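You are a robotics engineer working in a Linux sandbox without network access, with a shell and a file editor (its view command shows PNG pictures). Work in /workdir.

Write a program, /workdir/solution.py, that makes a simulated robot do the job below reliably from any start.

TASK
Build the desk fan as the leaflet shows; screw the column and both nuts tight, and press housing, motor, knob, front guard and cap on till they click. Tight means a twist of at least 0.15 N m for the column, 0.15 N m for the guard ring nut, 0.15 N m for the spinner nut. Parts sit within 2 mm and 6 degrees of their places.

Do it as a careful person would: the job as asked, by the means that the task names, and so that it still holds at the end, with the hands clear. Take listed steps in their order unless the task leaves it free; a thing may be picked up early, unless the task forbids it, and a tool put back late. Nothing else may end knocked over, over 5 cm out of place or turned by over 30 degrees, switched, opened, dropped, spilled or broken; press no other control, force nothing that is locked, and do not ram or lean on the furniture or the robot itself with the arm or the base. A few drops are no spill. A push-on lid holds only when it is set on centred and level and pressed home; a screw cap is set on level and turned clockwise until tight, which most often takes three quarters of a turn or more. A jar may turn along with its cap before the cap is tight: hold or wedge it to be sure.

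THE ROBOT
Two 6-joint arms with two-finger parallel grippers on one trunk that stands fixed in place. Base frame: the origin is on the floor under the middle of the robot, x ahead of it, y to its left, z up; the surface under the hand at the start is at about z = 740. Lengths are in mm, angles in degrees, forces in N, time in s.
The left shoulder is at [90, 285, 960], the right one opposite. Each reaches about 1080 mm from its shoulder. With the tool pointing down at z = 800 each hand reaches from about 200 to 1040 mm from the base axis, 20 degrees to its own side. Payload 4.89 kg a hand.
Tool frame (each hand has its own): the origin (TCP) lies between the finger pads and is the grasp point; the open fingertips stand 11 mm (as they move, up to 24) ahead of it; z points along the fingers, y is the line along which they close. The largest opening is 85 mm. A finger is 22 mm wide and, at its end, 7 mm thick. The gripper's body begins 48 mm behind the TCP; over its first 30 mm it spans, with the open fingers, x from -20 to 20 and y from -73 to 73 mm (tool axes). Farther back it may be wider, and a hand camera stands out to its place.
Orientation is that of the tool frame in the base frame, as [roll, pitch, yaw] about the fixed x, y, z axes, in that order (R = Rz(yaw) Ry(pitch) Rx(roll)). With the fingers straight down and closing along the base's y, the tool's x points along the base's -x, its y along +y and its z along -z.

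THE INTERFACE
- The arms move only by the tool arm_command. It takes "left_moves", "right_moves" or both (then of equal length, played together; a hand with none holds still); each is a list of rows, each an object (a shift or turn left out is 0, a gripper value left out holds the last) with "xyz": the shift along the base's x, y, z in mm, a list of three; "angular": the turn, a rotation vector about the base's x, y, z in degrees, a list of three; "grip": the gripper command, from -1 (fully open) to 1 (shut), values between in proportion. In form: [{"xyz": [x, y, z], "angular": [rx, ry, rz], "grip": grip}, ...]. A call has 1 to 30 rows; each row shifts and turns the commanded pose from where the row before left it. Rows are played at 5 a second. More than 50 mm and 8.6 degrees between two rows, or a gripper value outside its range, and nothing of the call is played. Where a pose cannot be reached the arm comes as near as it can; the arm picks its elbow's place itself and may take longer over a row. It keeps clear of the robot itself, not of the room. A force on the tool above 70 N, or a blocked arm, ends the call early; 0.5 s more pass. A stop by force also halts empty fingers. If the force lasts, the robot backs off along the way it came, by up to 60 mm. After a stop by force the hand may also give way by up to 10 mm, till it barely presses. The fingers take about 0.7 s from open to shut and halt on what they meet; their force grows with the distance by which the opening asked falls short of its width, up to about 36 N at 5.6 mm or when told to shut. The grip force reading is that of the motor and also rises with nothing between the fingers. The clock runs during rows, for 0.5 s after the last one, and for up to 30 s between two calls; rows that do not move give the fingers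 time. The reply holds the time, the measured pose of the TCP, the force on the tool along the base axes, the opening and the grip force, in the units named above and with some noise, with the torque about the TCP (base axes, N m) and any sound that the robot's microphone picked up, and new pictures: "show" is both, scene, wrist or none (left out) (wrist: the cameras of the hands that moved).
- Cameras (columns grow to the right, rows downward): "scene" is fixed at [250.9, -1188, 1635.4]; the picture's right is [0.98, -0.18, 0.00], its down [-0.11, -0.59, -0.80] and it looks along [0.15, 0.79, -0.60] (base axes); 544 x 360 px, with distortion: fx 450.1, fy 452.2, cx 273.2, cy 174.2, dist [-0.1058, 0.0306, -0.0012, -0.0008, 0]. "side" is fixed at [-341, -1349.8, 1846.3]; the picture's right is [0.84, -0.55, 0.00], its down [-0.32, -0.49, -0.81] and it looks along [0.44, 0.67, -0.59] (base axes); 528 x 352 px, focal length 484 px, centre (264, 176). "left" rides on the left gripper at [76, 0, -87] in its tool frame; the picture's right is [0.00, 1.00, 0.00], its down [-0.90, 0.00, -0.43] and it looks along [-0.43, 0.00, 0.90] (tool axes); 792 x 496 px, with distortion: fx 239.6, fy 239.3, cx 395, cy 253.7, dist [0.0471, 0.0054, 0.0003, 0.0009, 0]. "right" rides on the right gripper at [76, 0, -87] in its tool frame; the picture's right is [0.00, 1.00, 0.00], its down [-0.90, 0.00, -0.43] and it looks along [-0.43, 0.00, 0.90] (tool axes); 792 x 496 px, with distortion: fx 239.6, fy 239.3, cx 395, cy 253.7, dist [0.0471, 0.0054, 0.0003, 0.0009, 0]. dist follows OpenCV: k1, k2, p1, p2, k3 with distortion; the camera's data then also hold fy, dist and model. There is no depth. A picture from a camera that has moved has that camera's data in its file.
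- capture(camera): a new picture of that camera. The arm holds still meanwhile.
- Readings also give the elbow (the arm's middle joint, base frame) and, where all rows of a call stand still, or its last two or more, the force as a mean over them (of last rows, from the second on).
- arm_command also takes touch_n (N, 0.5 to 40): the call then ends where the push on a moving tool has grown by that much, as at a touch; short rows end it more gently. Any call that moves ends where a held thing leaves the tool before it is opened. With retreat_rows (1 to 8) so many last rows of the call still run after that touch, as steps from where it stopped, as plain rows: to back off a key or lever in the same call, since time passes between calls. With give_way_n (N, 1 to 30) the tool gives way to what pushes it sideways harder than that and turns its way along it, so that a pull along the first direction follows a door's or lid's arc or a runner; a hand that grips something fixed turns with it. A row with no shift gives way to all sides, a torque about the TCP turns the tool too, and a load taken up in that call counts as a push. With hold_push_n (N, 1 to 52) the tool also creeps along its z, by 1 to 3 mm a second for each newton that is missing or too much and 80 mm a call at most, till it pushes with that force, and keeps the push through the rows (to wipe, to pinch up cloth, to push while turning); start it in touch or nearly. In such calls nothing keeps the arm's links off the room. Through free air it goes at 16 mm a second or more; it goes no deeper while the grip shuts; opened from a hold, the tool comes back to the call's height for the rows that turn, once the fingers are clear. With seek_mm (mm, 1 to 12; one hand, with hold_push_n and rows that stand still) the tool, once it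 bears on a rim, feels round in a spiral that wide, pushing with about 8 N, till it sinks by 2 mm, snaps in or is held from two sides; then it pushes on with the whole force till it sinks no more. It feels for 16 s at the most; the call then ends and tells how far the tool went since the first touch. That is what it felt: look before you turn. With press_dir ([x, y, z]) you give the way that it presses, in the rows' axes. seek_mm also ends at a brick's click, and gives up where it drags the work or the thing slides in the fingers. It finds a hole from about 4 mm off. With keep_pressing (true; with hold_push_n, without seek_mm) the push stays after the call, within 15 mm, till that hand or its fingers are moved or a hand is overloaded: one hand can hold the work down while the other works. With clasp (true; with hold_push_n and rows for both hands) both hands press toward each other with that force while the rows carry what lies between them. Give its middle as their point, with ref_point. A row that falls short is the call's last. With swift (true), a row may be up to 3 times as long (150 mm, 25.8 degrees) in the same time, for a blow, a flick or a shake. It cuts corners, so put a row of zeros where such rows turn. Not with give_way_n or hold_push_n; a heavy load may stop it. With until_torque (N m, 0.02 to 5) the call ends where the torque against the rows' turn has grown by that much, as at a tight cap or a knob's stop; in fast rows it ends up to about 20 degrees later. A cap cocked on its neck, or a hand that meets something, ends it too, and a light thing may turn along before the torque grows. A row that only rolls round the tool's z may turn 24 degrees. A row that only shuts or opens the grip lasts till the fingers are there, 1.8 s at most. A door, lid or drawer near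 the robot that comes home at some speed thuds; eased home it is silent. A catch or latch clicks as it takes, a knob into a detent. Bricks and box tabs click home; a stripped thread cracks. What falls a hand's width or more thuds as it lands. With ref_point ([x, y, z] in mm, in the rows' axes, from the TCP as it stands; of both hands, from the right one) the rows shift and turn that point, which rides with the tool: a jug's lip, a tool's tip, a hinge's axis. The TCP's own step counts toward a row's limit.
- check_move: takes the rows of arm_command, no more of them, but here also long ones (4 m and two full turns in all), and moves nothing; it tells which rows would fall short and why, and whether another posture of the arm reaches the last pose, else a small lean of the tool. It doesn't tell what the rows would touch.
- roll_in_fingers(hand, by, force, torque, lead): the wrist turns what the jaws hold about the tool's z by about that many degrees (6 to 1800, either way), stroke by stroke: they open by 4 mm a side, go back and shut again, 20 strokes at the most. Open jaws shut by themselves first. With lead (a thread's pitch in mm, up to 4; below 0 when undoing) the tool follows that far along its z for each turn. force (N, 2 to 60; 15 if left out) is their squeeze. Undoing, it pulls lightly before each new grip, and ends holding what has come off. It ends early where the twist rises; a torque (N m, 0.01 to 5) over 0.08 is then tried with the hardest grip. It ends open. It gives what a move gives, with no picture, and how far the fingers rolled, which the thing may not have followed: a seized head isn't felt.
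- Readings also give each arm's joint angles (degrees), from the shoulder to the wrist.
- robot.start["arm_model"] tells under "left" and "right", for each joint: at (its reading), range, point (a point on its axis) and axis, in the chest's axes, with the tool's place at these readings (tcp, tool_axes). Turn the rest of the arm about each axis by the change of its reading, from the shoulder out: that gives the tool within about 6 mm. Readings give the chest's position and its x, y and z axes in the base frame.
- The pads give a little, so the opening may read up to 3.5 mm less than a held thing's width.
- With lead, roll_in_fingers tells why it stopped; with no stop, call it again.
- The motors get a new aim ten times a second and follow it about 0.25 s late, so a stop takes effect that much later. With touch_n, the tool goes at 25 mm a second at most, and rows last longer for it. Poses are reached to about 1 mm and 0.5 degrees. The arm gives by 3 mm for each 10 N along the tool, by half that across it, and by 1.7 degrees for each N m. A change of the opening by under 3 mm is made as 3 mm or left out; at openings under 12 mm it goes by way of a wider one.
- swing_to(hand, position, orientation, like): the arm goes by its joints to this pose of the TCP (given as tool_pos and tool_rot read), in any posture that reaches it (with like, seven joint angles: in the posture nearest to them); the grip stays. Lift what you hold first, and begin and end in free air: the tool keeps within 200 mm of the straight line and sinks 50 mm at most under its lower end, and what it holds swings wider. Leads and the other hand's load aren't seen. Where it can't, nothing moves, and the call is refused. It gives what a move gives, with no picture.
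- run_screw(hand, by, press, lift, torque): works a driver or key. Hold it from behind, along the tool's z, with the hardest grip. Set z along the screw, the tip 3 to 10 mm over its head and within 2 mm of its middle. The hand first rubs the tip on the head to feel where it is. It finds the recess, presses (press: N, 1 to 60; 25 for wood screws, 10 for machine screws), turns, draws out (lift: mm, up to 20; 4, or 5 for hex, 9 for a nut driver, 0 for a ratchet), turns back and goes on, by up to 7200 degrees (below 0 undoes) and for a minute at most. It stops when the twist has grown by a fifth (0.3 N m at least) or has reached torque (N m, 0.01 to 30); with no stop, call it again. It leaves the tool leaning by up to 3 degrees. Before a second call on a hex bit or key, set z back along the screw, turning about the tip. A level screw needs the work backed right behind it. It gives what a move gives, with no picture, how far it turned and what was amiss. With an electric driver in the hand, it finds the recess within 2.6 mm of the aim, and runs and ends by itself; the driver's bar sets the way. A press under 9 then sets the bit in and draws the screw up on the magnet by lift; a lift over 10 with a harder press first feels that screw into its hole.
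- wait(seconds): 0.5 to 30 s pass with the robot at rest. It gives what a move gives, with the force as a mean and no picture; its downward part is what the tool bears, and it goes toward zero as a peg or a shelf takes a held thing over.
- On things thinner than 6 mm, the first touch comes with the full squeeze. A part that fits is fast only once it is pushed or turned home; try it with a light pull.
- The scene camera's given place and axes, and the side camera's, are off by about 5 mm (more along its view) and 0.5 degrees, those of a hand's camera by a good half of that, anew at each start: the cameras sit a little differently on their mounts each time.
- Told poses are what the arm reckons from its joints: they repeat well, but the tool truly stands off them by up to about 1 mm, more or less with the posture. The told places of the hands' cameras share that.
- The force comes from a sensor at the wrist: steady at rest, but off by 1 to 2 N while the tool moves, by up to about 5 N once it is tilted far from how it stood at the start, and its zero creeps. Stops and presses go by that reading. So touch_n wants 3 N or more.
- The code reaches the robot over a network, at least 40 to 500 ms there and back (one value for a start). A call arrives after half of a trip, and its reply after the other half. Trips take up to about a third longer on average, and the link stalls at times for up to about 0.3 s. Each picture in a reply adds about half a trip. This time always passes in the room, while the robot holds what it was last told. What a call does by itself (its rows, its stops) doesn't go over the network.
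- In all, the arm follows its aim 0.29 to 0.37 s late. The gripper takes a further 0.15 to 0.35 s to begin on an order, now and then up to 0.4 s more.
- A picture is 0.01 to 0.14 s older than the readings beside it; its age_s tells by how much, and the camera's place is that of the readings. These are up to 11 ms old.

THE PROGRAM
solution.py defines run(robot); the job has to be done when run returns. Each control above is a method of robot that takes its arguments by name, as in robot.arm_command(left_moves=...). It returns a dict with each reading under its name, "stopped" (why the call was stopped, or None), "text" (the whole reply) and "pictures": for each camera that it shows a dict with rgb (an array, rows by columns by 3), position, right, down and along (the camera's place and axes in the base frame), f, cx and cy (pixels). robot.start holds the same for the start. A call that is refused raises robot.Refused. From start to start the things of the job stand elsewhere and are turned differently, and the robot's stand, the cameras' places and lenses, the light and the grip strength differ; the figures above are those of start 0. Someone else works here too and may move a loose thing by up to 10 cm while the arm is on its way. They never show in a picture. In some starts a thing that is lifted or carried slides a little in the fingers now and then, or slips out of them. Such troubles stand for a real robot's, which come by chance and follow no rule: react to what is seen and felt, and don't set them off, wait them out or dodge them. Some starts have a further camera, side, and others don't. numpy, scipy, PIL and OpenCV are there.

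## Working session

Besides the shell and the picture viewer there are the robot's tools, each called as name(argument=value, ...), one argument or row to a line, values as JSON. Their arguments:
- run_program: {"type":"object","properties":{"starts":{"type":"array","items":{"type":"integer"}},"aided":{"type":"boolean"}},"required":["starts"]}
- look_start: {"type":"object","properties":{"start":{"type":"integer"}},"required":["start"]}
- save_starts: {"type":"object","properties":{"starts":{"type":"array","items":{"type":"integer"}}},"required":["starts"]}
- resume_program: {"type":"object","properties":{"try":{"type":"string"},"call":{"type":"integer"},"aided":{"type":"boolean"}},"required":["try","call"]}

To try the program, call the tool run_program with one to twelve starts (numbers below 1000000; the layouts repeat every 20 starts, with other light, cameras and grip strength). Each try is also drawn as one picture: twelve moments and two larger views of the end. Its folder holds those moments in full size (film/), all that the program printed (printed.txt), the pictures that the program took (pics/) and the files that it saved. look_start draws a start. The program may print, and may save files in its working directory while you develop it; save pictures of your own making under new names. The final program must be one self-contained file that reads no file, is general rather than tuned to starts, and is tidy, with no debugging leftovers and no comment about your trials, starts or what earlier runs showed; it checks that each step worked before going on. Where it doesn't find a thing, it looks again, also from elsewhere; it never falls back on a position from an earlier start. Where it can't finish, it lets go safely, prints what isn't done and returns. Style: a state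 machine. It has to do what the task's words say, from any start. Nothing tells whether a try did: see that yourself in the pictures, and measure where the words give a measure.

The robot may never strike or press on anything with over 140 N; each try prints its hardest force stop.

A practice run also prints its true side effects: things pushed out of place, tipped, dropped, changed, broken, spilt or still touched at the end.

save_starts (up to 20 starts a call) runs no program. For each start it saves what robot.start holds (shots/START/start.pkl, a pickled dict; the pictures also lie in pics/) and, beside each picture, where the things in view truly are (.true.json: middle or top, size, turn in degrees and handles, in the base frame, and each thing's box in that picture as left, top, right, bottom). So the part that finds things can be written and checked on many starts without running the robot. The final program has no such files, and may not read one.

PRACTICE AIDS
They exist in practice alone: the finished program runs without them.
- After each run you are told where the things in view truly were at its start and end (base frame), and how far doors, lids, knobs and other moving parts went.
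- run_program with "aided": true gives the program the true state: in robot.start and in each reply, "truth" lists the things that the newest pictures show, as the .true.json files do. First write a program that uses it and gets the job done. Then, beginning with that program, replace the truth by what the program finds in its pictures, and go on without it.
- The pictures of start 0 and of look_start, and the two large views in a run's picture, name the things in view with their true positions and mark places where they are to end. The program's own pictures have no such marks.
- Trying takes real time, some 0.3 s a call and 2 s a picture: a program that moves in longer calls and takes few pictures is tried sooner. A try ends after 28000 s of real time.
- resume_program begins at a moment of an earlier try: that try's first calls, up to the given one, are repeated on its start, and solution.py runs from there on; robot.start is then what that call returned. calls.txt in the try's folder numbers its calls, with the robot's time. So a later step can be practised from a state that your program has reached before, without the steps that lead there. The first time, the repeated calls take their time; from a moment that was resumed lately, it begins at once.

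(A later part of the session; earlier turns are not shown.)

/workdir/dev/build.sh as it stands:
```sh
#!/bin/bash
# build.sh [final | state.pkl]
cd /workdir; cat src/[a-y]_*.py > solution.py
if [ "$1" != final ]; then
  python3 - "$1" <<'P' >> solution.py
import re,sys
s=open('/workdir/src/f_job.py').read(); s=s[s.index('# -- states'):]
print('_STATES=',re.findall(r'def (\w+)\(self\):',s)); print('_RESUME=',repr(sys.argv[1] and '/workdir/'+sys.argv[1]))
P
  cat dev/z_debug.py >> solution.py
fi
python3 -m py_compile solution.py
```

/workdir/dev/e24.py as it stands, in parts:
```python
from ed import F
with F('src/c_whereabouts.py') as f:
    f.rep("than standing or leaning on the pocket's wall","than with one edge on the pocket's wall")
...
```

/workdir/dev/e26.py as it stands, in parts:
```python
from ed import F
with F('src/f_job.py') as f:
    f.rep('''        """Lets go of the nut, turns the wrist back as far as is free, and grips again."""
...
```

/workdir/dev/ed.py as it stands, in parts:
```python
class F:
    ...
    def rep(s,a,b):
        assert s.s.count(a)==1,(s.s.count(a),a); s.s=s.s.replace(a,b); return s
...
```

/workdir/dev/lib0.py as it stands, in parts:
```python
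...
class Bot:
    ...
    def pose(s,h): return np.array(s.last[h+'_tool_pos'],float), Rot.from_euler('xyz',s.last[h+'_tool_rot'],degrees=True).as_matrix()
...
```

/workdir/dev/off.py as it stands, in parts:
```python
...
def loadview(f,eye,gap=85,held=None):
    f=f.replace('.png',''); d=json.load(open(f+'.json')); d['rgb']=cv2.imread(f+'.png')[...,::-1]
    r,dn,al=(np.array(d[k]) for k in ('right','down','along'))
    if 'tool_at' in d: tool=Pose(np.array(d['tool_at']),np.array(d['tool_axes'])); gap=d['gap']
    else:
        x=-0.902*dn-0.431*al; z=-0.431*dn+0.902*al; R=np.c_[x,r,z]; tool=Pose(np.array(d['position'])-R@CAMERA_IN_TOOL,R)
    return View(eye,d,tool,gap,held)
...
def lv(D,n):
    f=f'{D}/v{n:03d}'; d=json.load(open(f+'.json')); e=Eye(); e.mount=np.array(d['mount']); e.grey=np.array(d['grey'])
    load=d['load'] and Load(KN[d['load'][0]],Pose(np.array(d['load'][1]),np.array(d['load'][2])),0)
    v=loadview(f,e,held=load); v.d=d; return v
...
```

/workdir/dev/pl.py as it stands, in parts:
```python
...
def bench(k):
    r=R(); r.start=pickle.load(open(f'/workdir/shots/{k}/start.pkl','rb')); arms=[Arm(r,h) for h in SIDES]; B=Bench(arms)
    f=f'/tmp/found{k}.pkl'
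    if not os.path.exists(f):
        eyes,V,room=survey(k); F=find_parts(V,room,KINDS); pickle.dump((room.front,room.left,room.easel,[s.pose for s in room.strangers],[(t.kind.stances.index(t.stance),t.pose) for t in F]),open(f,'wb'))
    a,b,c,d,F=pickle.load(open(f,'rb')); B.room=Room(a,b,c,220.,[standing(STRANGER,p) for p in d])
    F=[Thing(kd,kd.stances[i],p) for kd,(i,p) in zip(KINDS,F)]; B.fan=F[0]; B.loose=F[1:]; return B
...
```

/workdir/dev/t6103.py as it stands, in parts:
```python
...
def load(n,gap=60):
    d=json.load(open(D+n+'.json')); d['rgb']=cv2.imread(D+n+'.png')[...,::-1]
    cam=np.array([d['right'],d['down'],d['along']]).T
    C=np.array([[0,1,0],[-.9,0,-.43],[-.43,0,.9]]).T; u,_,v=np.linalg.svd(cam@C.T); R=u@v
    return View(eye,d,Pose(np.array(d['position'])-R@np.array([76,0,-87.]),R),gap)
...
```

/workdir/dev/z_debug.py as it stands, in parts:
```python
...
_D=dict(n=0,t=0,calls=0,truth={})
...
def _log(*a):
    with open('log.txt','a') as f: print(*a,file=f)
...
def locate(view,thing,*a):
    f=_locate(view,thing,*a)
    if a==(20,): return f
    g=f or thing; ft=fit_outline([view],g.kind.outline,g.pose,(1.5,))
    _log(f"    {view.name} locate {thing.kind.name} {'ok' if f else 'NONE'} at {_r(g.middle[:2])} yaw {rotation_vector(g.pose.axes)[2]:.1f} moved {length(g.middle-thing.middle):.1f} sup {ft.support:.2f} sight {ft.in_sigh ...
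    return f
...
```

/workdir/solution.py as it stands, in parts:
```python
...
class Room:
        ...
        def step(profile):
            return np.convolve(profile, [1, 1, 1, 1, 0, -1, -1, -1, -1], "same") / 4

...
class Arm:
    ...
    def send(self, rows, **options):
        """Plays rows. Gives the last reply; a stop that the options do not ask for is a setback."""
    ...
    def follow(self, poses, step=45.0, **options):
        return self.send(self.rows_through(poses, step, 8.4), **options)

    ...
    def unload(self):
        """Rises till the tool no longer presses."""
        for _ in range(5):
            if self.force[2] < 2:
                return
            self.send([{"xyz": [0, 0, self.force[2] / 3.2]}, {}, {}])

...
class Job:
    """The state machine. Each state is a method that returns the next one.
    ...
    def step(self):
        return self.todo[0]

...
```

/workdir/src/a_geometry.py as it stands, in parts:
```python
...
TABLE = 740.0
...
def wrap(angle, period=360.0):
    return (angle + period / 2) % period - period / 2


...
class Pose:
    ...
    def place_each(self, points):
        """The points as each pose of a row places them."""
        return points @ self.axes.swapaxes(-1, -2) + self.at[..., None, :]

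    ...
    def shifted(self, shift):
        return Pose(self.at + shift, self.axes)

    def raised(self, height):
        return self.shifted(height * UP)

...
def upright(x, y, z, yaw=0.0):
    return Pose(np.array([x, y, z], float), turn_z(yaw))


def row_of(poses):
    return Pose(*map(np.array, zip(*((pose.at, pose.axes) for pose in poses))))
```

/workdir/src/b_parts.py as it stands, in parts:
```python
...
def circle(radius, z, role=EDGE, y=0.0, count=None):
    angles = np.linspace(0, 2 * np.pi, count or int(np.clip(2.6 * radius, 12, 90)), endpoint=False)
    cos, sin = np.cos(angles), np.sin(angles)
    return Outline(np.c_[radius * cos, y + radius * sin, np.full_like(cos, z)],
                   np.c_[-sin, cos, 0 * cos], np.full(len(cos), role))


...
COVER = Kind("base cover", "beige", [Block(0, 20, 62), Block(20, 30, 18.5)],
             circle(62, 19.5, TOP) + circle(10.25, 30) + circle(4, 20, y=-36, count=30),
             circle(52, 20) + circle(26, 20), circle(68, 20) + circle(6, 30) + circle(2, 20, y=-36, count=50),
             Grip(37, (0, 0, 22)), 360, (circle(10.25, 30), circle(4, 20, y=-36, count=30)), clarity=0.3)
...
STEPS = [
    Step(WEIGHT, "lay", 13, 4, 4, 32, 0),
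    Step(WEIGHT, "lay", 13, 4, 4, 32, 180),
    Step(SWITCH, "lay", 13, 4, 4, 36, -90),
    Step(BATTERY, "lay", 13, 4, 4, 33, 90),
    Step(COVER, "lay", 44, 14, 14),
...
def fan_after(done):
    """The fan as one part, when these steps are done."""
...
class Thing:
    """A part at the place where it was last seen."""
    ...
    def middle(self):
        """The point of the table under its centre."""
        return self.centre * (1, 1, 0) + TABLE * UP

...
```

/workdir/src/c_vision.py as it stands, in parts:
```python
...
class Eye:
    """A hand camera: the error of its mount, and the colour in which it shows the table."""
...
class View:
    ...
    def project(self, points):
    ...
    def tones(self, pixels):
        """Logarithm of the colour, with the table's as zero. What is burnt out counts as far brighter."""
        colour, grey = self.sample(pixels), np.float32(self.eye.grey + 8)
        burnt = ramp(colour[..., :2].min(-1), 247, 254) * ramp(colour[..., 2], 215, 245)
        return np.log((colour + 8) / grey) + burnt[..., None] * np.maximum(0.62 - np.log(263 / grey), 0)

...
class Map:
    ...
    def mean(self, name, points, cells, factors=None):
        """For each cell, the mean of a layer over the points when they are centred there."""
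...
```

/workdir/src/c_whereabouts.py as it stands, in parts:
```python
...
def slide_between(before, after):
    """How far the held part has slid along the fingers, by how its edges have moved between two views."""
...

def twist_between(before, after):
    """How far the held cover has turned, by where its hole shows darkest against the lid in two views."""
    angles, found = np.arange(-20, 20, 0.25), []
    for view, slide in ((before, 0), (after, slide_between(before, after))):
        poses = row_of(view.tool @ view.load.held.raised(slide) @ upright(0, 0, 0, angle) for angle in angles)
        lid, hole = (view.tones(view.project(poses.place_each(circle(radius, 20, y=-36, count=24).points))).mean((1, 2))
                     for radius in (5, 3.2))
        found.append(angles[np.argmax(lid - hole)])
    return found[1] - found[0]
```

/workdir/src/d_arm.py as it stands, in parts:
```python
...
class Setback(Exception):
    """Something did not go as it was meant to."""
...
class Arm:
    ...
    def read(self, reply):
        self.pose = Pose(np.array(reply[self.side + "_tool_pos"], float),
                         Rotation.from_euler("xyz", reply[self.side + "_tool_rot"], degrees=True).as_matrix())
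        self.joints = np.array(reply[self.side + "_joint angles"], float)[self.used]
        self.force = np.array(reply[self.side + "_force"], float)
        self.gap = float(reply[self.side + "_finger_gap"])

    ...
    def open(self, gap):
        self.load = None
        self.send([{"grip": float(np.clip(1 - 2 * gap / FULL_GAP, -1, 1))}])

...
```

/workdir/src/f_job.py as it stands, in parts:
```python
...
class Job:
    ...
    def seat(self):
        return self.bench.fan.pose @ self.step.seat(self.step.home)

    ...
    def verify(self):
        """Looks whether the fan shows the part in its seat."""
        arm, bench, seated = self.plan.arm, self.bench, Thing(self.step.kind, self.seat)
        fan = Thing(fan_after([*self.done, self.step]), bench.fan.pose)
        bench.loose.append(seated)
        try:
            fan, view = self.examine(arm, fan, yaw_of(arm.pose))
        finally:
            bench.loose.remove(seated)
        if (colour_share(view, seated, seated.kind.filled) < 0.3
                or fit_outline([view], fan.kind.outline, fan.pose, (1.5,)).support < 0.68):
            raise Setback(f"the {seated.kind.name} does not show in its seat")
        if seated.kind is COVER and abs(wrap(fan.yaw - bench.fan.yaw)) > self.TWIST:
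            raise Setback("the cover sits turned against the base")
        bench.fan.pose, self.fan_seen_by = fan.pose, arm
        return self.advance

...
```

```bash
cd /workdir && cat > dev/vt.py <<'E'
from off import *
import re
def hole_angle(view,pose,radii=(5,3.2)):
    angles=np.arange(-20,20,0.25)
    poses=row_of(pose@upright(0,0,0,a) for a in angles)
    lid,hole=(view.tones(view.project(poses.place_each(circle(r,20,y=-36,count=24).points))).mean((1,2)) for r in radii)
    return angles[np.argmax(lid-hole)], (lid-hole).max()
cases=[]
for L in sorted(glob.glob('/workdir/runs/0*/log.txt')):
    txt=open(L).read().split('\n')
    for i,l in enumerate(txt):
        if l.startswith('[4] verify'):
            for m in txt[i+1:i+8]:
                if m.startswith('['): break
                q=re.match(r'\s+v(\d+) locate fan ok at \[([-\d.]+), ([-\d.]+)\] yaw ([-\d.]+)',m)
                if q: cases.append((L[:-8],int(q[1]),float(q[2]),float(q[3]),float(q[4])))
print(len(cases)); pickle.dump(cases,open('/tmp/vt.pkl','wb'))
E1=[];E2=[]
for D,n,x,y,yaw in cases:
    try: v=lv(D,n)
    except Exception as e: continue
    t=v.d.get('truth',{}); c=t.get('base cover'); b=t.get('desk fan base')
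    if not c or c[0]['seen']!=n: continue
    cy,by=c[0]['yaw'],b[0]['yaw']; sw=t.get('speed switch',[{}])[0].get('tilt')
    a,s=hole_angle(v,upright(x,y,TABLE+14,by)); e=wrap(by+a-cy); E1.append(e); E2.append(wrap(yaw-cy))
    if abs(e)>1.3 or abs(wrap(cy-by))>1.5 or abs(E2[-1])>1.5: print(D[-16:],n,'true twist',wrap(cy-by),'switch',sw,'hole',a,round(s,2),'locate',round(wrap(yaw-by),1))
print(len(E1),'hole',np.mean(E1).round(2),np.std(E1).round(2),'locate',np.mean(E2).round(2),np.std(E2).round(2))
E
cd dev && time python3 vt.py
```

```text
120Traceback (most recent call last):
  File "/workdir/dev/vt.py", line 23, in <module>
    if not c or c[0]['seen']!=n: continue
                ~~~~^^^^^^^^
KeyError: 'seen'

real	0m0.710s
user	0m0.489s
sys	0m0.032s
```

```bash
cd /workdir/dev && sed -i "s/c\[0\]\['seen'\]!=n/c[0].get('seen',n)!=n/" vt.py && time python3 vt.py
```

```text
120
runs/020_start12 135 true twist 4.0 switch 0 hole 3.75 0.71 locate 3.0
/runs/022_start8 48 true twist -4.0 switch 2 hole -4.0 0.94 locate -0.9
/runs/025_start1 48 true twist 0.0 switch 0 hole 0.0 0.78 locate -2.3
/runs/025_start2 47 true twist 0.0 switch 0 hole 0.25 0.5 locate 2.1
/runs/025_start3 71 true twist 7.0 switch 5 hole 7.0 0.73 locate 6.1
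runs/030_start15 54 true twist 0.0 switch 0 hole 1.0 0.56 locate 2.2
runs/031_start19 48 true twist 0.0 switch 0 hole 0.0 0.72 locate 2.4
/runs/032_start3 95 true twist -2.0 switch 0 hole -2.75 0.7 locate 1.0
runs/036_start27 70 true twist 0.0 switch 0 hole 0.5 0.54 locate 1.7
runs/036_start29 51 true twist 8.0 switch 7 hole 9.25 0.9 locate 8.7
runs/039_start29 5 true twist 8.0 switch 6 hole 8.5 0.98 locate 8.2
runs/040_start32 45 true twist 1.0 switch 0 hole 0.5 0.85 locate -1.6
runs/040_start36 58 true twist 0.0 switch 0 hole -0.75 0.62 locate -1.8
runs/040_start39 46 true twist -1.0 switch 0 hole -1.25 0.69 locate 0.9
runs/042_start29 69 true twist 8.0 switch 7 hole 8.75 0.93 locate 7.5
runs/042_start29 76 true twist -1.0 switch 0 hole -1.25 0.83 locate 0.7
runs/043_start43 52 true twist 1.0 switch 0 hole 0.5 0.69 locate -2.3
runs/043_start46 48 true twist 0.0 switch 0 hole 0.0 0.49 locate -1.7
runs/043_start49 48 true twist 7.0 switch 6 hole 7.0 0.94 locate 6.6
runs/043_start49 55 true twist -2.0 switch 0 hole -1.75 0.93 locate -3.2
uns/048_start119 54 true twist -2.0 switch 0 hole -2.5 0.74 locate 0.8
uns/048_start130 70 true twist 0.0 switch 0 hole -0.25 0.82 locate 1.7
uns/048_start152 48 true twist 5.0 switch 3 hole 5.5 0.93 locate 2.9
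uns/048_start158 63 true twist 7.0 switch 7 hole 7.0 0.55 locate 6.0
uns/048_start158 70 true twist 1.0 switch 0 hole 0.5 0.62 locate -1.4
uns/055_start200 55 true twist 6.0 switch 4 hole 7.25 0.85 locate 5.3
runs/060_start13 58 true twist 0.0 switch 10 hole -0.25 1.09 locate 1.6
/runs/061_start3 75 true twist -1.0 switch 0 hole -1.25 0.59 locate 0.6
uns/063_start300 66 true twist 0.0 switch 0 hole -0.75 0.44 locate 1.7
uns/063_start306 54 true twist 1.0 switch 0 hole 1.0 0.83 locate -0.6
uns/063_start318 57 true twist 0.0 switch 0 hole 0.25 0.57 locate 1.7
uns/064_start324 64 true twist 0.0 switch 0 hole 1.0 0.43 locate 1.7
uns/064_start327 53 true twist 5.0 switch 2 hole 5.0 0.92 locate 3.3
uns/064_start331 67 true twist -2.0 switch 0 hole -1.75 0.84 locate -0.9
120 hole 0.08 0.47 locate 0.14 1.2
real	0m2.379s
user	0m2.137s
sys	0m0.092s
```

```bash
cd /workdir/dev && python3 - <<'E'
from ed import F
with F('src/c_whereabouts.py') as f:
    f.rep('''def twist_between(before, after):
    """How far the held cover has turned, by where its hole shows darkest against the lid in two views."""
    angles, found = np.arange(-20, 20, 0.25), []
    for view, slide in ((before, 0), (after, slide_between(before, after))):
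        poses = row_of(view.tool @ view.load.held.raised(slide) @ upright(0, 0, 0, angle) for angle in angles)
        lid, hole = (view.tones(view.project(poses.place_each(circle(radius, 20, y=-36, count=24).points))).mean((1, 2))
                     for radius in (5, 3.2))
        found.append(angles[np.argmax(lid - hole)])
    return found[1] - found[0]
''','''def cover_twist(view, pose):
    """How far the cover is turned from this pose, by where its hole shows darkest against the lid."""
    angles = np.arange(-20, 20, 0.25)
    poses = row_of(pose @ upright(0, 0, 0, angle) for angle in angles)
    lid, hole = (view.tones(view.project(poses.place_each(circle(radius, 20, y=-36, count=24).points))).mean((1, 2))
                 for radius in (5, 3.2))
    return angles[np.argmax(lid - hole)]


def twist_between(before, after):
    """How far the held cover has turned in the fingers between two views."""
    return (cover_twist(after, after.tool @ after.load.held.raised(slide_between(before, after)))
            - cover_twist(before, before.tool @ before.load.held))
''')
with F('src/f_job.py') as f:
    f.rep('''        if seated.kind is COVER and abs(wrap(fan.yaw - bench.fan.yaw)) > self.TWIST:
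            raise Setback("the cover sits turned against the base")
''','''        seat = self.seat.shifted(fan.middle - bench.fan.middle)
        if seated.kind is COVER and abs(cover_twist(view, seat)) > self.TWIST:
            raise Setback("the cover sits turned against the base")
''')
E
cat >> z_debug.py <<'E'
_ct=cover_twist
def cover_twist(*a):
    f=_ct(*a)
    if _sys._getframe(1).f_code.co_name=='verify': _log('    cover_twist',f,[(k,_D['truth'][k][0]['yaw'],_D['truth'][k][0]['tilt']) for k in ('base cover','desk fan base','speed switch') if k in _D['truth']])
    return f
E
cat inj.sh; sed -n 296,336p ../src/f_job.py; grep -n "def plans_in_seat" -A16 ../src/e_plan.py
python3 - <<'E'
from off import *
eye=Eye(); eye.grey=np.array([125.,128,118]); v=loadview('/workdir/runs/077_start6103/pics/280_left',eye,47)
for m in (0,-3,3,-6,6):
    eye.mount=np.array([0,0,m,0,0,0.]); f=locate(v,Thing(fan_after(STEPS[:5]),upright(551.3,38.4,TABLE,-13.9)))
    print(m,round(f.yaw+13.9,1),cover_twist(v,upright(*f.middle[:2],TABLE+14,-13.9)))
E
```

```text
#!/bin/bash
# inj.sh rate seed [state]
cd /workdir/dev; ./build.sh $3; echo "_RATE=$1; _SEED=$2" >> ../solution.py; cat h_inj.py >> ../solution.py
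    def set_down(self, arm, aside):
        """Puts the held part on the table, to be studied there."""
        put = aside.pose @ arm.load.held.inverse()
        self.travel(arm, [put.raised(12)])
        arm.feel([put.raised(-6)], 2.5, 4)
        if arm.pose.at[2] > put.at[2] + 11:
            self.bench.room.strangers.append(Thing(STRANGER, upright(*aside.middle)))
            raise Setback("the place on the table is not free")
        arm.unload()
        arm.open(arm.load.width + 14)
        arm.follow([backed_off(arm.pose, 50)], 20)
        return self.look_for([aside.centre], aside.kind)

    # -- states

    def set_up(self):
        """Learns the room, each camera's mount, and where the parts are."""
        self.bench = Bench(self.arms)
        for arm in self.arms:
            arm.follow([arm.pose.raised(max(self.SURVEY_HEIGHT + 20 - arm.pose.at[2], 0))])
        views = self.survey()
        room = self.bench.room = Room.seen_in(views)
        table = np.array(list(product(np.arange(30, 400, 12) + room.front, range(-450, 450, 12), [TABLE])))
        for arm in self.arms:
            arm.eye.learn_grey([view for view in views if view.eye is arm.eye], table)
        room.note_strangers(views)
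        self.take_stock(views)
        for arm in self.arms[::-1]:
            self.calibrate(arm)
        self.take_stock(views)
        self.find_faint_parts(views)
        self.calibrated = True
        return self.choose

    def search(self):
        """Looks the whole table over again."""
        bench, kind, views = self.bench, self.sought, self.survey()
        self.take_stock(views)
        supposed = [thing for thing in bench.loose if thing.kind is kind]
        if len(supposed) == sum(step.kind is kind for step in self.todo):
            bench.loose.remove(supposed[0])
394:    def plans_in_seat(self, thing, seat, arms):
395-        """Ways to take hold of a part that sits in its seat but is not home."""
396-        for arm, grasp in self.reachable(self.fitting_grasps(thing), thing, arms):
397-            put = seat @ grasp.load.held.inverse()
398-            yield Plan(arm, thing, grasp.load, grasp.gap, grasp.pick, put, in_seat=True)
399-
400-
0 -8.2 -8.5
-3 -1.1 -8.5
3 -8.2 -8.5
-6 2.7 -8.5
6 -8.2 -8.75
```

```bash
cd /workdir && cat > dev/h_tw.py <<'E'

_ins=Job.insert
def insert(self):
    if self.step.kind is COVER and not _D.get('tw'):
        _D['tw']=1; s=self.seat
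        tw=0 if abs(s.at[0]-551)<3 and abs(s.at[1]-37)<3 else float(np.random.default_rng(int(s.at[0]*10)).choice([-7,-5.5,-4,4,5.5,7]))
        print('forced twist',tw)
        if tw:
            # turn it once the shaft is through the hole
            r=_ins(self); arm=self.plan.arm; arm.unload(); arm.follow([arm.pose.raised(1.5)]); arm.send([{"angular":[0,0,tw/2]}]*2+[{}]); arm.follow([arm.pose.raised(-1.5)]); return r
    return _ins(self)
Job.insert=insert
_adv=Job.advance
def advance(self):
    r=_adv(self); return self.finish if len(self.done)==7 else r
Job.advance=advance
E
dev/build.sh && cat dev/h_tw.py >> solution.py
```

```text
(no output)
```

run_program(
  starts=[6103,401,404,407,412,415,418,419],
  aided=true,
)

```text
start 6103: the program ran to its end; ended at 226 s after 117 calls; force stops 5, the hardest at 75 N; side effects: none; picture: runs/080_start6103/film.png
truly, at the start (base frame, mm): desk fan base middle [549.0, 34.0, 769.0], turned -14.0 degrees; ballast weight middle [491.0, 219.0, 751.0], turned -168.0 degrees; ballast weight middle [635.0, 438.0, 751.0], turned 157.0 degrees; battery pack middle [678.0, 324.0, 751.0], turned -150.0 degrees; speed switch middle [542.0, 235.0, 759.0], turned -21.0 degrees; base cover middle [724.0, 126.0, 755.0], turned 175.0 degrees; rear guard middle [795.0, 337.0, 760.0], turned -94.0 degrees; propeller middle [743.0, -171.0, 752.0], turned -31.0 degrees; column middle [495.0, 374.0, 754.0], turned 150.0 degrees; speed knob middle [768.0, -14.0, 747.0], turned -102.0 degrees; motor housing middle [566.0, -141.0, 770.0], turned -84.0 degrees; desk fan motor middle [482.0, -163.0, 778.0], turned -53.0 degrees; guard ring nut middle [489.0, -327.0, 746.0], turned -151.0 degrees; spinner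 nut middle [518.0, -421.0, 749.0], turned -117.0 degrees; front guard middle [718.0, -402.0, 767.0], turned -117.0 degrees; hub cap middle [699.0, 18.0, 747.0], turned -94.0 degrees
truly, at the end (base frame, mm): desk fan base middle [549.0, 34.0, 769.0], turned -14.0 degrees; ballast weight middle [491.0, 219.0, 751.0], turned -168.0 degrees; ballast weight middle [635.0, 438.0, 751.0], turned 157.0 degrees; battery pack middle [678.0, 325.0, 751.0], turned -148.0 degrees; speed switch middle [542.0, 235.0, 759.0], turned -21.0 degrees; base cover middle [727.0, 270.0, 755.0], turned 177.0 degrees; rear guard middle [813.0, 358.0, 760.0], turned -92.0 degrees; propeller middle [743.0, -171.0, 752.0], turned -31.0 degrees; column middle [495.0, 374.0, 754.0], turned 150.0 degrees; speed knob middle [768.0, -14.0, 747.0], turned -102.0 degrees; motor housing middle [566.0, -141.0, 770.0], turned -84.0 degrees; desk fan motor middle [482.0, -163.0, 778.0], turned -53.0 degrees; guard ring nut middle [489.0, -327.0, 746.0], turned -151.0 degrees; spinner nut middle [518.0, -421.0, 749.0], turned -117.0 degrees; front guard middle [718.0, -402.0, 767.0], turned -117.0 degrees; hub cap middle [665.0, 241.0, 759.0], turned -84.0 degrees
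move_aside: the arm does not get to its place
recover: stopped in row 2 (left hand): the force on the tool passed its limit at 73 N (the readings are from after the stop); the commanded pose is now the measured one
recover: the arm does not get to its place
recover: stopped in row 2 (left hand): the force on the tool passed its limit at 74 N (the readings are from after the stop); the commanded pose is now the measured one
recover: the arm does not get to its place
recover: stopped in row 2 (left hand): the force on the tool passed its limit at 75 N (the readings are from after the stop); the commanded pose is now the measured one
recover: the arm does not get to its place
recover: stopped in row 2 (left hand): the force on the tool passed its limit at 75 N (the readings are from after the stop); the commanded pose is now the measured one
recover: the arm does not get to its place
recover: stopped in row 2 (left hand): the force on the tool passed its limit at 71 N (the readings are from after the stop); the commanded pose is now the measured one
not fitted: ballast weight, ballast weight, speed switch, battery pack, base cover, speed knob, column, motor housing, motor, rear guard, guard ring nut, propeller, spinner nut, front guard, hub cap

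start 401: the program ran to its end; ended at 544 s after 282 calls; force stops 0; side effects: none; picture: runs/080_start401/film.png
truly, at the start (base frame, mm): desk fan base middle [701.0, 28.0, 769.0], turned -95.0 degrees; ballast weight middle [764.0, -129.0, 751.0], turned 37.0 degrees; ballast weight middle [642.0, 143.0, 751.0], turned 68.0 degrees; battery pack middle [678.0, 192.0, 751.0], turned 8.0 degrees; speed switch middle [901.0, 126.0, 759.0], turned -167.0 degrees; base cover middle [803.0, 183.0, 755.0], turned -94.0 degrees; rear guard middle [843.0, 384.0, 760.0], turned -101.0 degrees; propeller middle [870.0, -145.0, 752.0], turned 180.0 degrees; column middle [637.0, 376.0, 773.0], turned -112.0 degrees; speed knob middle [915.0, 58.0, 747.0], turned -88.0 degrees; motor housing middle [675.0, -122.0, 770.0], turned -69.0 degrees; desk fan motor middle [598.0, -94.0, 778.0], turned -62.0 degrees; guard ring nut middle [604.0, -258.0, 746.0], turned -97.0 degrees; spinner nut middle [641.0, -328.0, 749.0], turned -133.0 degrees; front guard middle [782.0, -297.0, 767.0], turned -87.0 degrees; hub cap middle [902.0, -31.0, 747.0], turned -93.0 degrees
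truly, at the end (base frame, mm): desk fan base middle [703.0, 27.0, 769.0], turned -93.0 degrees; ballast weight middle [705.0, 59.0, 755.0], turned 87.0 degrees; ballast weight middle [701.0, -5.0, 755.0], turned -93.0 degrees; speed switch middle [667.0, 29.0, 763.0], turned -3.0 degrees; base cover middle [703.0, 27.0, 769.0], turned -91.0 degrees; rear guard middle [843.0, 384.0, 760.0], turned -101.0 degrees; propeller middle [870.0, -145.0, 752.0], turned 180.0 degrees; column middle [703.0, 27.0, 817.0], turned -164.0 degrees; speed knob middle [667.0, 29.0, 782.0], turned -155.0 degrees; motor housing middle [675.0, -122.0, 770.0], turned -69.0 degrees; desk fan motor middle [598.0, -94.0, 778.0], turned -62.0 degrees; guard ring nut middle [604.0, -258.0, 746.0], turned -97.0 degrees; spinner nut middle [641.0, -328.0, 749.0], turned -133.0 degrees; front guard middle [782.0, -297.0, 767.0], turned -87.0 degrees; hub cap middle [902.0, -31.0, 747.0], turned -93.0 degrees
forced twist 4.0
not fitted: motor housing, motor, rear guard, guard ring nut, propeller, spinner nut, front guard, hub cap

start 404: the program ran to its end; ended at 829 s after 394 calls; force stops 0; side effects: none; picture: runs/080_start404/film.png
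truly, at the start (base frame, mm): desk fan base middle [637.0, -18.0, 769.0], turned -91.0 degrees; ballast weight middle [474.0, 297.0, 751.0], turned 77.0 degrees; ballast weight middle [530.0, 120.0, 751.0], turned 151.0 degrees; battery pack middle [604.0, 383.0, 751.0], turned 21.0 degrees; speed switch middle [539.0, 29.0, 759.0], turned 152.0 degrees; base cover middle [686.0, 142.0, 755.0], turned -98.0 degrees; rear guard middle [739.0, 364.0, 760.0], turned -71.0 degrees; propeller middle [750.0, -171.0, 752.0], turned 162.0 degrees; column middle [544.0, 350.0, 754.0], turned -96.0 degrees; speed knob middle [738.0, -31.0, 747.0], turned -96.0 degrees; motor housing middle [523.0, -150.0, 770.0], turned -142.0 degrees; desk fan motor middle [644.0, -216.0, 778.0], turned -111.0 degrees; guard ring nut middle [557.0, -288.0, 746.0], turned -74.0 degrees; spinner nut middle [476.0, -292.0, 749.0], turned -121.0 degrees; front guard middle [774.0, -370.0, 767.0], turned -147.0 degrees; hub cap middle [799.0, -33.0, 747.0], turned -80.0 degrees
truly, at the end (base frame, mm): desk fan base middle [637.0, -18.0, 769.0], turned -92.0 degrees; ballast weight middle [636.0, -49.0, 755.0], turned -92.0 degrees; ballast weight middle [639.0, 14.0, 755.0], turned 88.0 degrees; battery pack middle [670.0, -19.0, 755.0], turned -92.0 degrees; speed switch middle [602.0, -17.0, 763.0], turned -92.0 degrees; base cover middle [638.0, -18.0, 769.0], turned -91.0 degrees; rear guard middle [739.0, 364.0, 760.0], turned -71.0 degrees; propeller middle [750.0, -171.0, 752.0], turned 162.0 degrees; column middle [637.0, -18.0, 817.0], turned 146.0 degrees; speed knob middle [602.0, -17.0, 782.0], turned -113.0 degrees; motor housing middle [523.0, -150.0, 770.0], turned -142.0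 degrees; desk fan motor middle [644.0, -216.0, 778.0], turned -111.0 degrees; guard ring nut middle [557.0, -288.0, 746.0], turned -74.0 degrees; spinner nut middle [476.0, -292.0, 749.0], turned -121.0 degrees; front guard middle [774.0, -370.0, 767.0], turned -147.0 degrees; hub cap middle [643.0, -301.0, 747.0], turned -139.0 degrees
inspect: the base cover is not where it was
forced twist 7.0
verify: the cover sits turned against the base
not fitted: motor housing, motor, rear guard, guard ring nut, propeller, spinner nut, front guard, hub cap

start 407: the program ran to its end; ended at 674 s after 342 calls; force stops 0; side effects: none; picture: runs/080_start407/film.png
truly, at the start (base frame, mm): desk fan base middle [607.0, 19.0, 769.0], turned -130.0 degrees; ballast weight middle [609.0, 305.0, 751.0], turned 65.0 degrees; ballast weight middle [599.0, 411.0, 751.0], turned 179.0 degrees; battery pack middle [824.0, 428.0, 751.0], turned 111.0 degrees; speed switch middle [675.0, 137.0, 759.0], turned 148.0 degrees; base cover middle [821.0, 109.0, 755.0], turned -90.0 degrees; rear guard middle [814.0, 311.0, 760.0], turned -90.0 degrees; propeller middle [789.0, -189.0, 752.0], turned -178.0 degrees; column middle [678.0, 398.0, 754.0], turned 177.0 degrees; speed knob middle [872.0, 10.0, 747.0], turned 2.0 degrees; motor housing middle [635.0, -117.0, 770.0], turned -102.0 degrees; desk fan motor middle [621.0, -249.0, 778.0], turned -115.0 degrees; guard ring nut middle [683.0, -263.0, 746.0], turned -90.0 degrees; spinner nut middle [642.0, -377.0, 749.0], turned 138.0 degrees; front guard middle [879.0, -358.0, 767.0], turned -71.0 degrees; hub cap middle [759.0, -82.0, 747.0], turned 38.0 degrees
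truly, at the end (base frame, mm): desk fan base middle [606.0, 18.0, 769.0], turned -129.0 degrees; ballast weight middle [627.0, 42.0, 755.0], turned 51.0 degrees; ballast weight middle [586.0, -7.0, 755.0], turned 51.0 degrees; battery pack middle [631.0, -3.0, 755.0], turned -129.0 degrees; speed switch middle [578.0, 40.0, 763.0], turned -129.0 degrees; base cover middle [606.0, 17.0, 769.0], turned -126.0 degrees; rear guard middle [814.0, 311.0, 760.0], turned -90.0 degrees; propeller middle [789.0, -189.0, 752.0], turned -178.0 degrees; column middle [606.0, 18.0, 817.0], turned -152.0 degrees; speed knob middle [578.0, 40.0, 782.0], turned 23.0 degrees; motor housing middle [635.0, -117.0, 770.0], turned -102.0 degrees; desk fan motor middle [621.0, -249.0, 778.0], turned -115.0 degrees; guard ring nut middle [683.0, -263.0, 746.0], turned -90.0 degrees; spinner nut middle [642.0, -377.0, 749.0], turned 138.0 degrees; front guard middle [879.0, -358.0, 767.0], turned -71.0 degrees; hub cap middle [759.0, -82.0, 747.0], turned 38.0 degrees
carry: the ballast weight slipped out of the fingers
forced twist 4.0
verify: the cover sits turned against the base
not fitted: motor housing, motor, rear guard, guard ring nut, propeller, spinner nut, front guard, hub cap

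start 412: the program ran to its end; ended at 574 s after 279 calls; force stops 0; side effects: none; picture: runs/080_start412/film.png
truly, at the start (base frame, mm): desk fan base middle [598.0, 48.0, 769.0], turned -3.0 degrees; ballast weight middle [570.0, 209.0, 751.0], turned 95.0 degrees; ballast weight middle [517.0, 308.0, 751.0], turned -73.0 degrees; battery pack middle [621.0, 343.0, 751.0], turned -75.0 degrees; speed switch middle [494.0, 79.0, 759.0], turned 150.0 degrees; base cover middle [762.0, 143.0, 755.0], turned -168.0 degrees; rear guard middle [758.0, 357.0, 760.0], turned -103.0 degrees; propeller middle [702.0, -192.0, 752.0], turned 138.0 degrees; column middle [513.0, 376.0, 773.0], turned -111.0 degrees; speed knob middle [693.0, -1.0, 747.0], turned -102.0 degrees; motor housing middle [538.0, -150.0, 770.0], turned 95.0 degrees; desk fan motor middle [534.0, -255.0, 778.0], turned -109.0 degrees; guard ring nut middle [540.0, -337.0, 746.0], turned -74.0 degrees; spinner nut middle [459.0, -270.0, 749.0], turned -99.0 degrees; front guard middle [761.0, -381.0, 767.0], turned -107.0 degrees; hub cap middle [786.0, -62.0, 747.0], turned 60.0 degrees
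truly, at the end (base frame, mm): desk fan base middle [601.0, 48.0, 769.0], turned -1.0 degrees; ballast weight middle [633.0, 47.0, 755.0], turned -1.0 degrees; ballast weight middle [569.0, 48.0, 755.0], turned 0.0 degrees; battery pack middle [602.0, 80.0, 755.0], turned 0.0 degrees; speed switch middle [600.0, 12.0, 763.0], turned -1.0 degrees; base cover middle [601.0, 47.0, 769.0], turned 1.0 degrees; rear guard middle [758.0, 357.0, 760.0], turned -103.0 degrees; propeller middle [702.0, -192.0, 752.0], turned 138.0 degrees; column middle [601.0, 48.0, 817.0], turned -159.0 degrees; speed knob middle [600.0, 12.0, 782.0], turned -167.0 degrees; motor housing middle [538.0, -150.0, 770.0], turned 95.0 degrees; desk fan motor middle [534.0, -255.0, 778.0], turned -109.0 degrees; guard ring nut middle [540.0, -337.0, 746.0], turned -74.0 degrees; spinner nut middle [459.0, -270.0, 749.0], turned -99.0 degrees; front guard middle [761.0, -381.0, 767.0], turned -107.0 degrees; hub cap middle [786.0, -62.0, 747.0], turned 60.0 degrees
forced twist 5.5
verify: the cover sits turned against the base
not fitted: motor housing, motor, rear guard, guard ring nut, propeller, spinner nut, front guard, hub cap

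start 415: the program ran to its end; ended at 756 s after 441 calls; force stops 0; side effects: none; picture: runs/080_start415/film.png
truly, at the start (base frame, mm): desk fan base middle [407.0, -36.0, 769.0], turned -92.0 degrees; ballast weight middle [284.0, 75.0, 751.0], turned 154.0 degrees; ballast weight middle [405.0, 75.0, 751.0], turned -11.0 degrees; battery pack middle [349.0, 214.0, 751.0], turned 177.0 degrees; speed switch middle [274.0, 362.0, 759.0], turned -110.0 degrees; base cover middle [524.0, 123.0, 755.0], turned -171.0 degrees; rear guard middle [577.0, 323.0, 760.0], turned -87.0 degrees; propeller middle [537.0, -196.0, 752.0], turned 119.0 degrees; column middle [387.0, 303.0, 754.0], turned -160.0 degrees; speed knob middle [517.0, 13.0, 747.0], turned -139.0 degrees; motor housing middle [279.0, -123.0, 770.0], turned -75.0 degrees; desk fan motor middle [347.0, -208.0, 778.0], turned -124.0 degrees; guard ring nut middle [333.0, -290.0, 746.0], turned -95.0 degrees; spinner nut middle [309.0, -355.0, 749.0], turned -83.0 degrees; front guard middle [491.0, -398.0, 767.0], turned -81.0 degrees; hub cap middle [572.0, -70.0, 747.0], turned -93.0 degrees
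truly, at the end (base frame, mm): desk fan base middle [409.0, -39.0, 769.0], turned -91.0 degrees; ballast weight middle [408.0, -71.0, 755.0], turned -91.0 degrees; ballast weight middle [409.0, -7.0, 755.0], turned -91.0 degrees; battery pack middle [442.0, -40.0, 755.0], turned 89.0 degrees; speed switch middle [373.0, -39.0, 763.0], turned -1.0 degrees; base cover middle [409.0, -39.0, 769.0], turned -90.0 degrees; rear guard middle [577.0, 323.0, 760.0], turned -87.0 degrees; propeller middle [537.0, -196.0, 752.0], turned 119.0 degrees; column middle [409.0, -39.0, 817.0], turned -69.0 degrees; speed knob middle [373.0, -39.0, 782.0], turned -156.0 degrees; motor housing middle [279.0, -123.0, 770.0], turned -75.0 degrees; desk fan motor middle [347.0, -208.0, 778.0], turned -124.0 degrees; guard ring nut middle [333.0, -290.0, 746.0], turned -95.0 degrees; spinner nut middle [309.0, -355.0, 749.0], turned -83.0 degrees; front guard middle [491.0, -398.0, 767.0], turned -81.0 degrees; hub cap middle [427.0, -260.0, 747.0], turned -133.0 degrees
forced twist 7.0
verify: the cover sits turned against the base
not fitted: motor housing, motor, rear guard, guard ring nut, propeller, spinner nut, front guard, hub cap

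start 418: the program ran to its end; ended at 882 s after 415 calls; force stops 0; side effects: none; picture: runs/080_start418/film.png
truly, at the start (base frame, mm): desk fan base middle [542.0, 57.0, 769.0], turned -47.0 degrees; ballast weight middle [545.0, 201.0, 751.0], turned -77.0 degrees; ballast weight middle [579.0, 261.0, 751.0], turned 21.0 degrees; battery pack middle [524.0, 267.0, 751.0], turned 179.0 degrees; speed switch middle [603.0, 457.0, 759.0], turned 26.0 degrees; base cover middle [725.0, 129.0, 755.0], turned -85.0 degrees; rear guard middle [731.0, 321.0, 760.0], turned 5.0 degrees; propeller middle [704.0, -156.0, 752.0], turned 101.0 degrees; column middle [550.0, 388.0, 754.0], turned 81.0 degrees; speed knob middle [712.0, -28.0, 747.0], turned -101.0 degrees; motor housing middle [536.0, -90.0, 770.0], turned 178.0 degrees; desk fan motor middle [572.0, -222.0, 754.0], turned -84.0 degrees; guard ring nut middle [481.0, -246.0, 746.0], turned -76.0 degrees; spinner nut middle [550.0, -324.0, 749.0], turned 171.0 degrees; front guard middle [754.0, -369.0, 767.0], turned -78.0 degrees; hub cap middle [784.0, -23.0, 747.0], turned -169.0 degrees
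truly, at the end (base frame, mm): desk fan base middle [546.0, 57.0, 769.0], turned -44.0 degrees; ballast weight middle [523.0, 80.0, 755.0], turned -44.0 degrees; ballast weight middle [569.0, 35.0, 755.0], turned -44.0 degrees; battery pack middle [569.0, 81.0, 755.0], turned 135.0 degrees; speed switch middle [520.0, 31.0, 763.0], turned -44.0 degrees; base cover middle [545.0, 57.0, 769.0], turned -45.0 degrees; rear guard middle [731.0, 321.0, 760.0], turned 5.0 degrees; propeller middle [704.0, -156.0, 752.0], turned 101.0 degrees; column middle [546.0, 57.0, 817.0], turned -159.0 degrees; speed knob middle [520.0, 31.0, 782.0], turned -72.0 degrees; motor housing middle [536.0, -90.0, 770.0], turned 178.0 degrees; desk fan motor middle [572.0, -222.0, 754.0], turned -84.0 degrees; guard ring nut middle [481.0, -246.0, 746.0], turned -76.0 degrees; spinner nut middle [550.0, -324.0, 749.0], turned 171.0 degrees; front guard middle [754.0, -369.0, 767.0], turned -78.0 degrees; hub cap middle [784.0, -23.0, 747.0], turned -169.0 degrees
forced twist 4.0
verify: the cover sits turned against the base
verify: the cover sits turned against the base
not fitted: motor housing, motor, rear guard, guard ring nut, propeller, spinner nut, front guard, hub cap

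start 419: the program ran to its end; ended at 706 s after 318 calls; force stops 0; side effects: none; picture: runs/080_start419/film.png
truly, at the start (base frame, mm): desk fan base middle [547.0, 24.0, 769.0], turned 159.0 degrees; ballast weight middle [503.0, 241.0, 751.0], turned 5.0 degrees; ballast weight middle [600.0, 234.0, 751.0], turned 144.0 degrees; battery pack middle [629.0, 364.0, 751.0], turned 109.0 degrees; speed switch middle [549.0, 229.0, 759.0], turned 15.0 degrees; base cover middle [739.0, 146.0, 755.0], turned -67.0 degrees; rear guard middle [754.0, 361.0, 760.0], turned -94.0 degrees; propeller middle [693.0, -226.0, 752.0], turned -83.0 degrees; column middle [560.0, 340.0, 754.0], turned 19.0 degrees; speed knob middle [807.0, -1.0, 747.0], turned -80.0 degrees; motor housing middle [526.0, -136.0, 770.0], turned -71.0 degrees; desk fan motor middle [558.0, -244.0, 754.0], turned 19.0 degrees; guard ring nut middle [566.0, -323.0, 746.0], turned -95.0 degrees; spinner nut middle [556.0, -394.0, 749.0], turned -80.0 degrees; front guard middle [699.0, -405.0, 767.0], turned -85.0 degrees; hub cap middle [744.0, -89.0, 747.0], turned 94.0 degrees
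truly, at the end (base frame, mm): desk fan base middle [546.0, 22.0, 769.0], turned 160.0 degrees; ballast weight middle [515.0, 33.0, 755.0], turned 160.0 degrees; ballast weight middle [576.0, 11.0, 755.0], turned -20.0 degrees; battery pack middle [535.0, -9.0, 755.0], turned -20.0 degrees; speed switch middle [557.0, 56.0, 763.0], turned 70.0 degrees; base cover middle [545.0, 23.0, 769.0], turned 160.0 degrees; rear guard middle [754.0, 361.0, 760.0], turned -94.0 degrees; propeller middle [693.0, -226.0, 752.0], turned -83.0 degrees; column middle [546.0, 22.0, 817.0], turned -152.0 degrees; speed knob middle [557.0, 56.0, 782.0], turned -100.0 degrees; motor housing middle [526.0, -136.0, 770.0], turned -71.0 degrees; desk fan motor middle [558.0, -244.0, 754.0], turned 19.0 degrees; guard ring nut middle [566.0, -323.0, 746.0], turned -95.0 degrees; spinner nut middle [556.0, -394.0, 749.0], turned -80.0 degrees; front guard middle [699.0, -405.0, 767.0], turned -85.0 degrees; hub cap middle [744.0, -89.0, 747.0], turned 94.0 degrees
forced twist 5.5
verify: the cover sits turned against the base
not fitted: motor housing, motor, rear guard, guard ring nut, propeller, spinner nut, front guard, hub cap
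```

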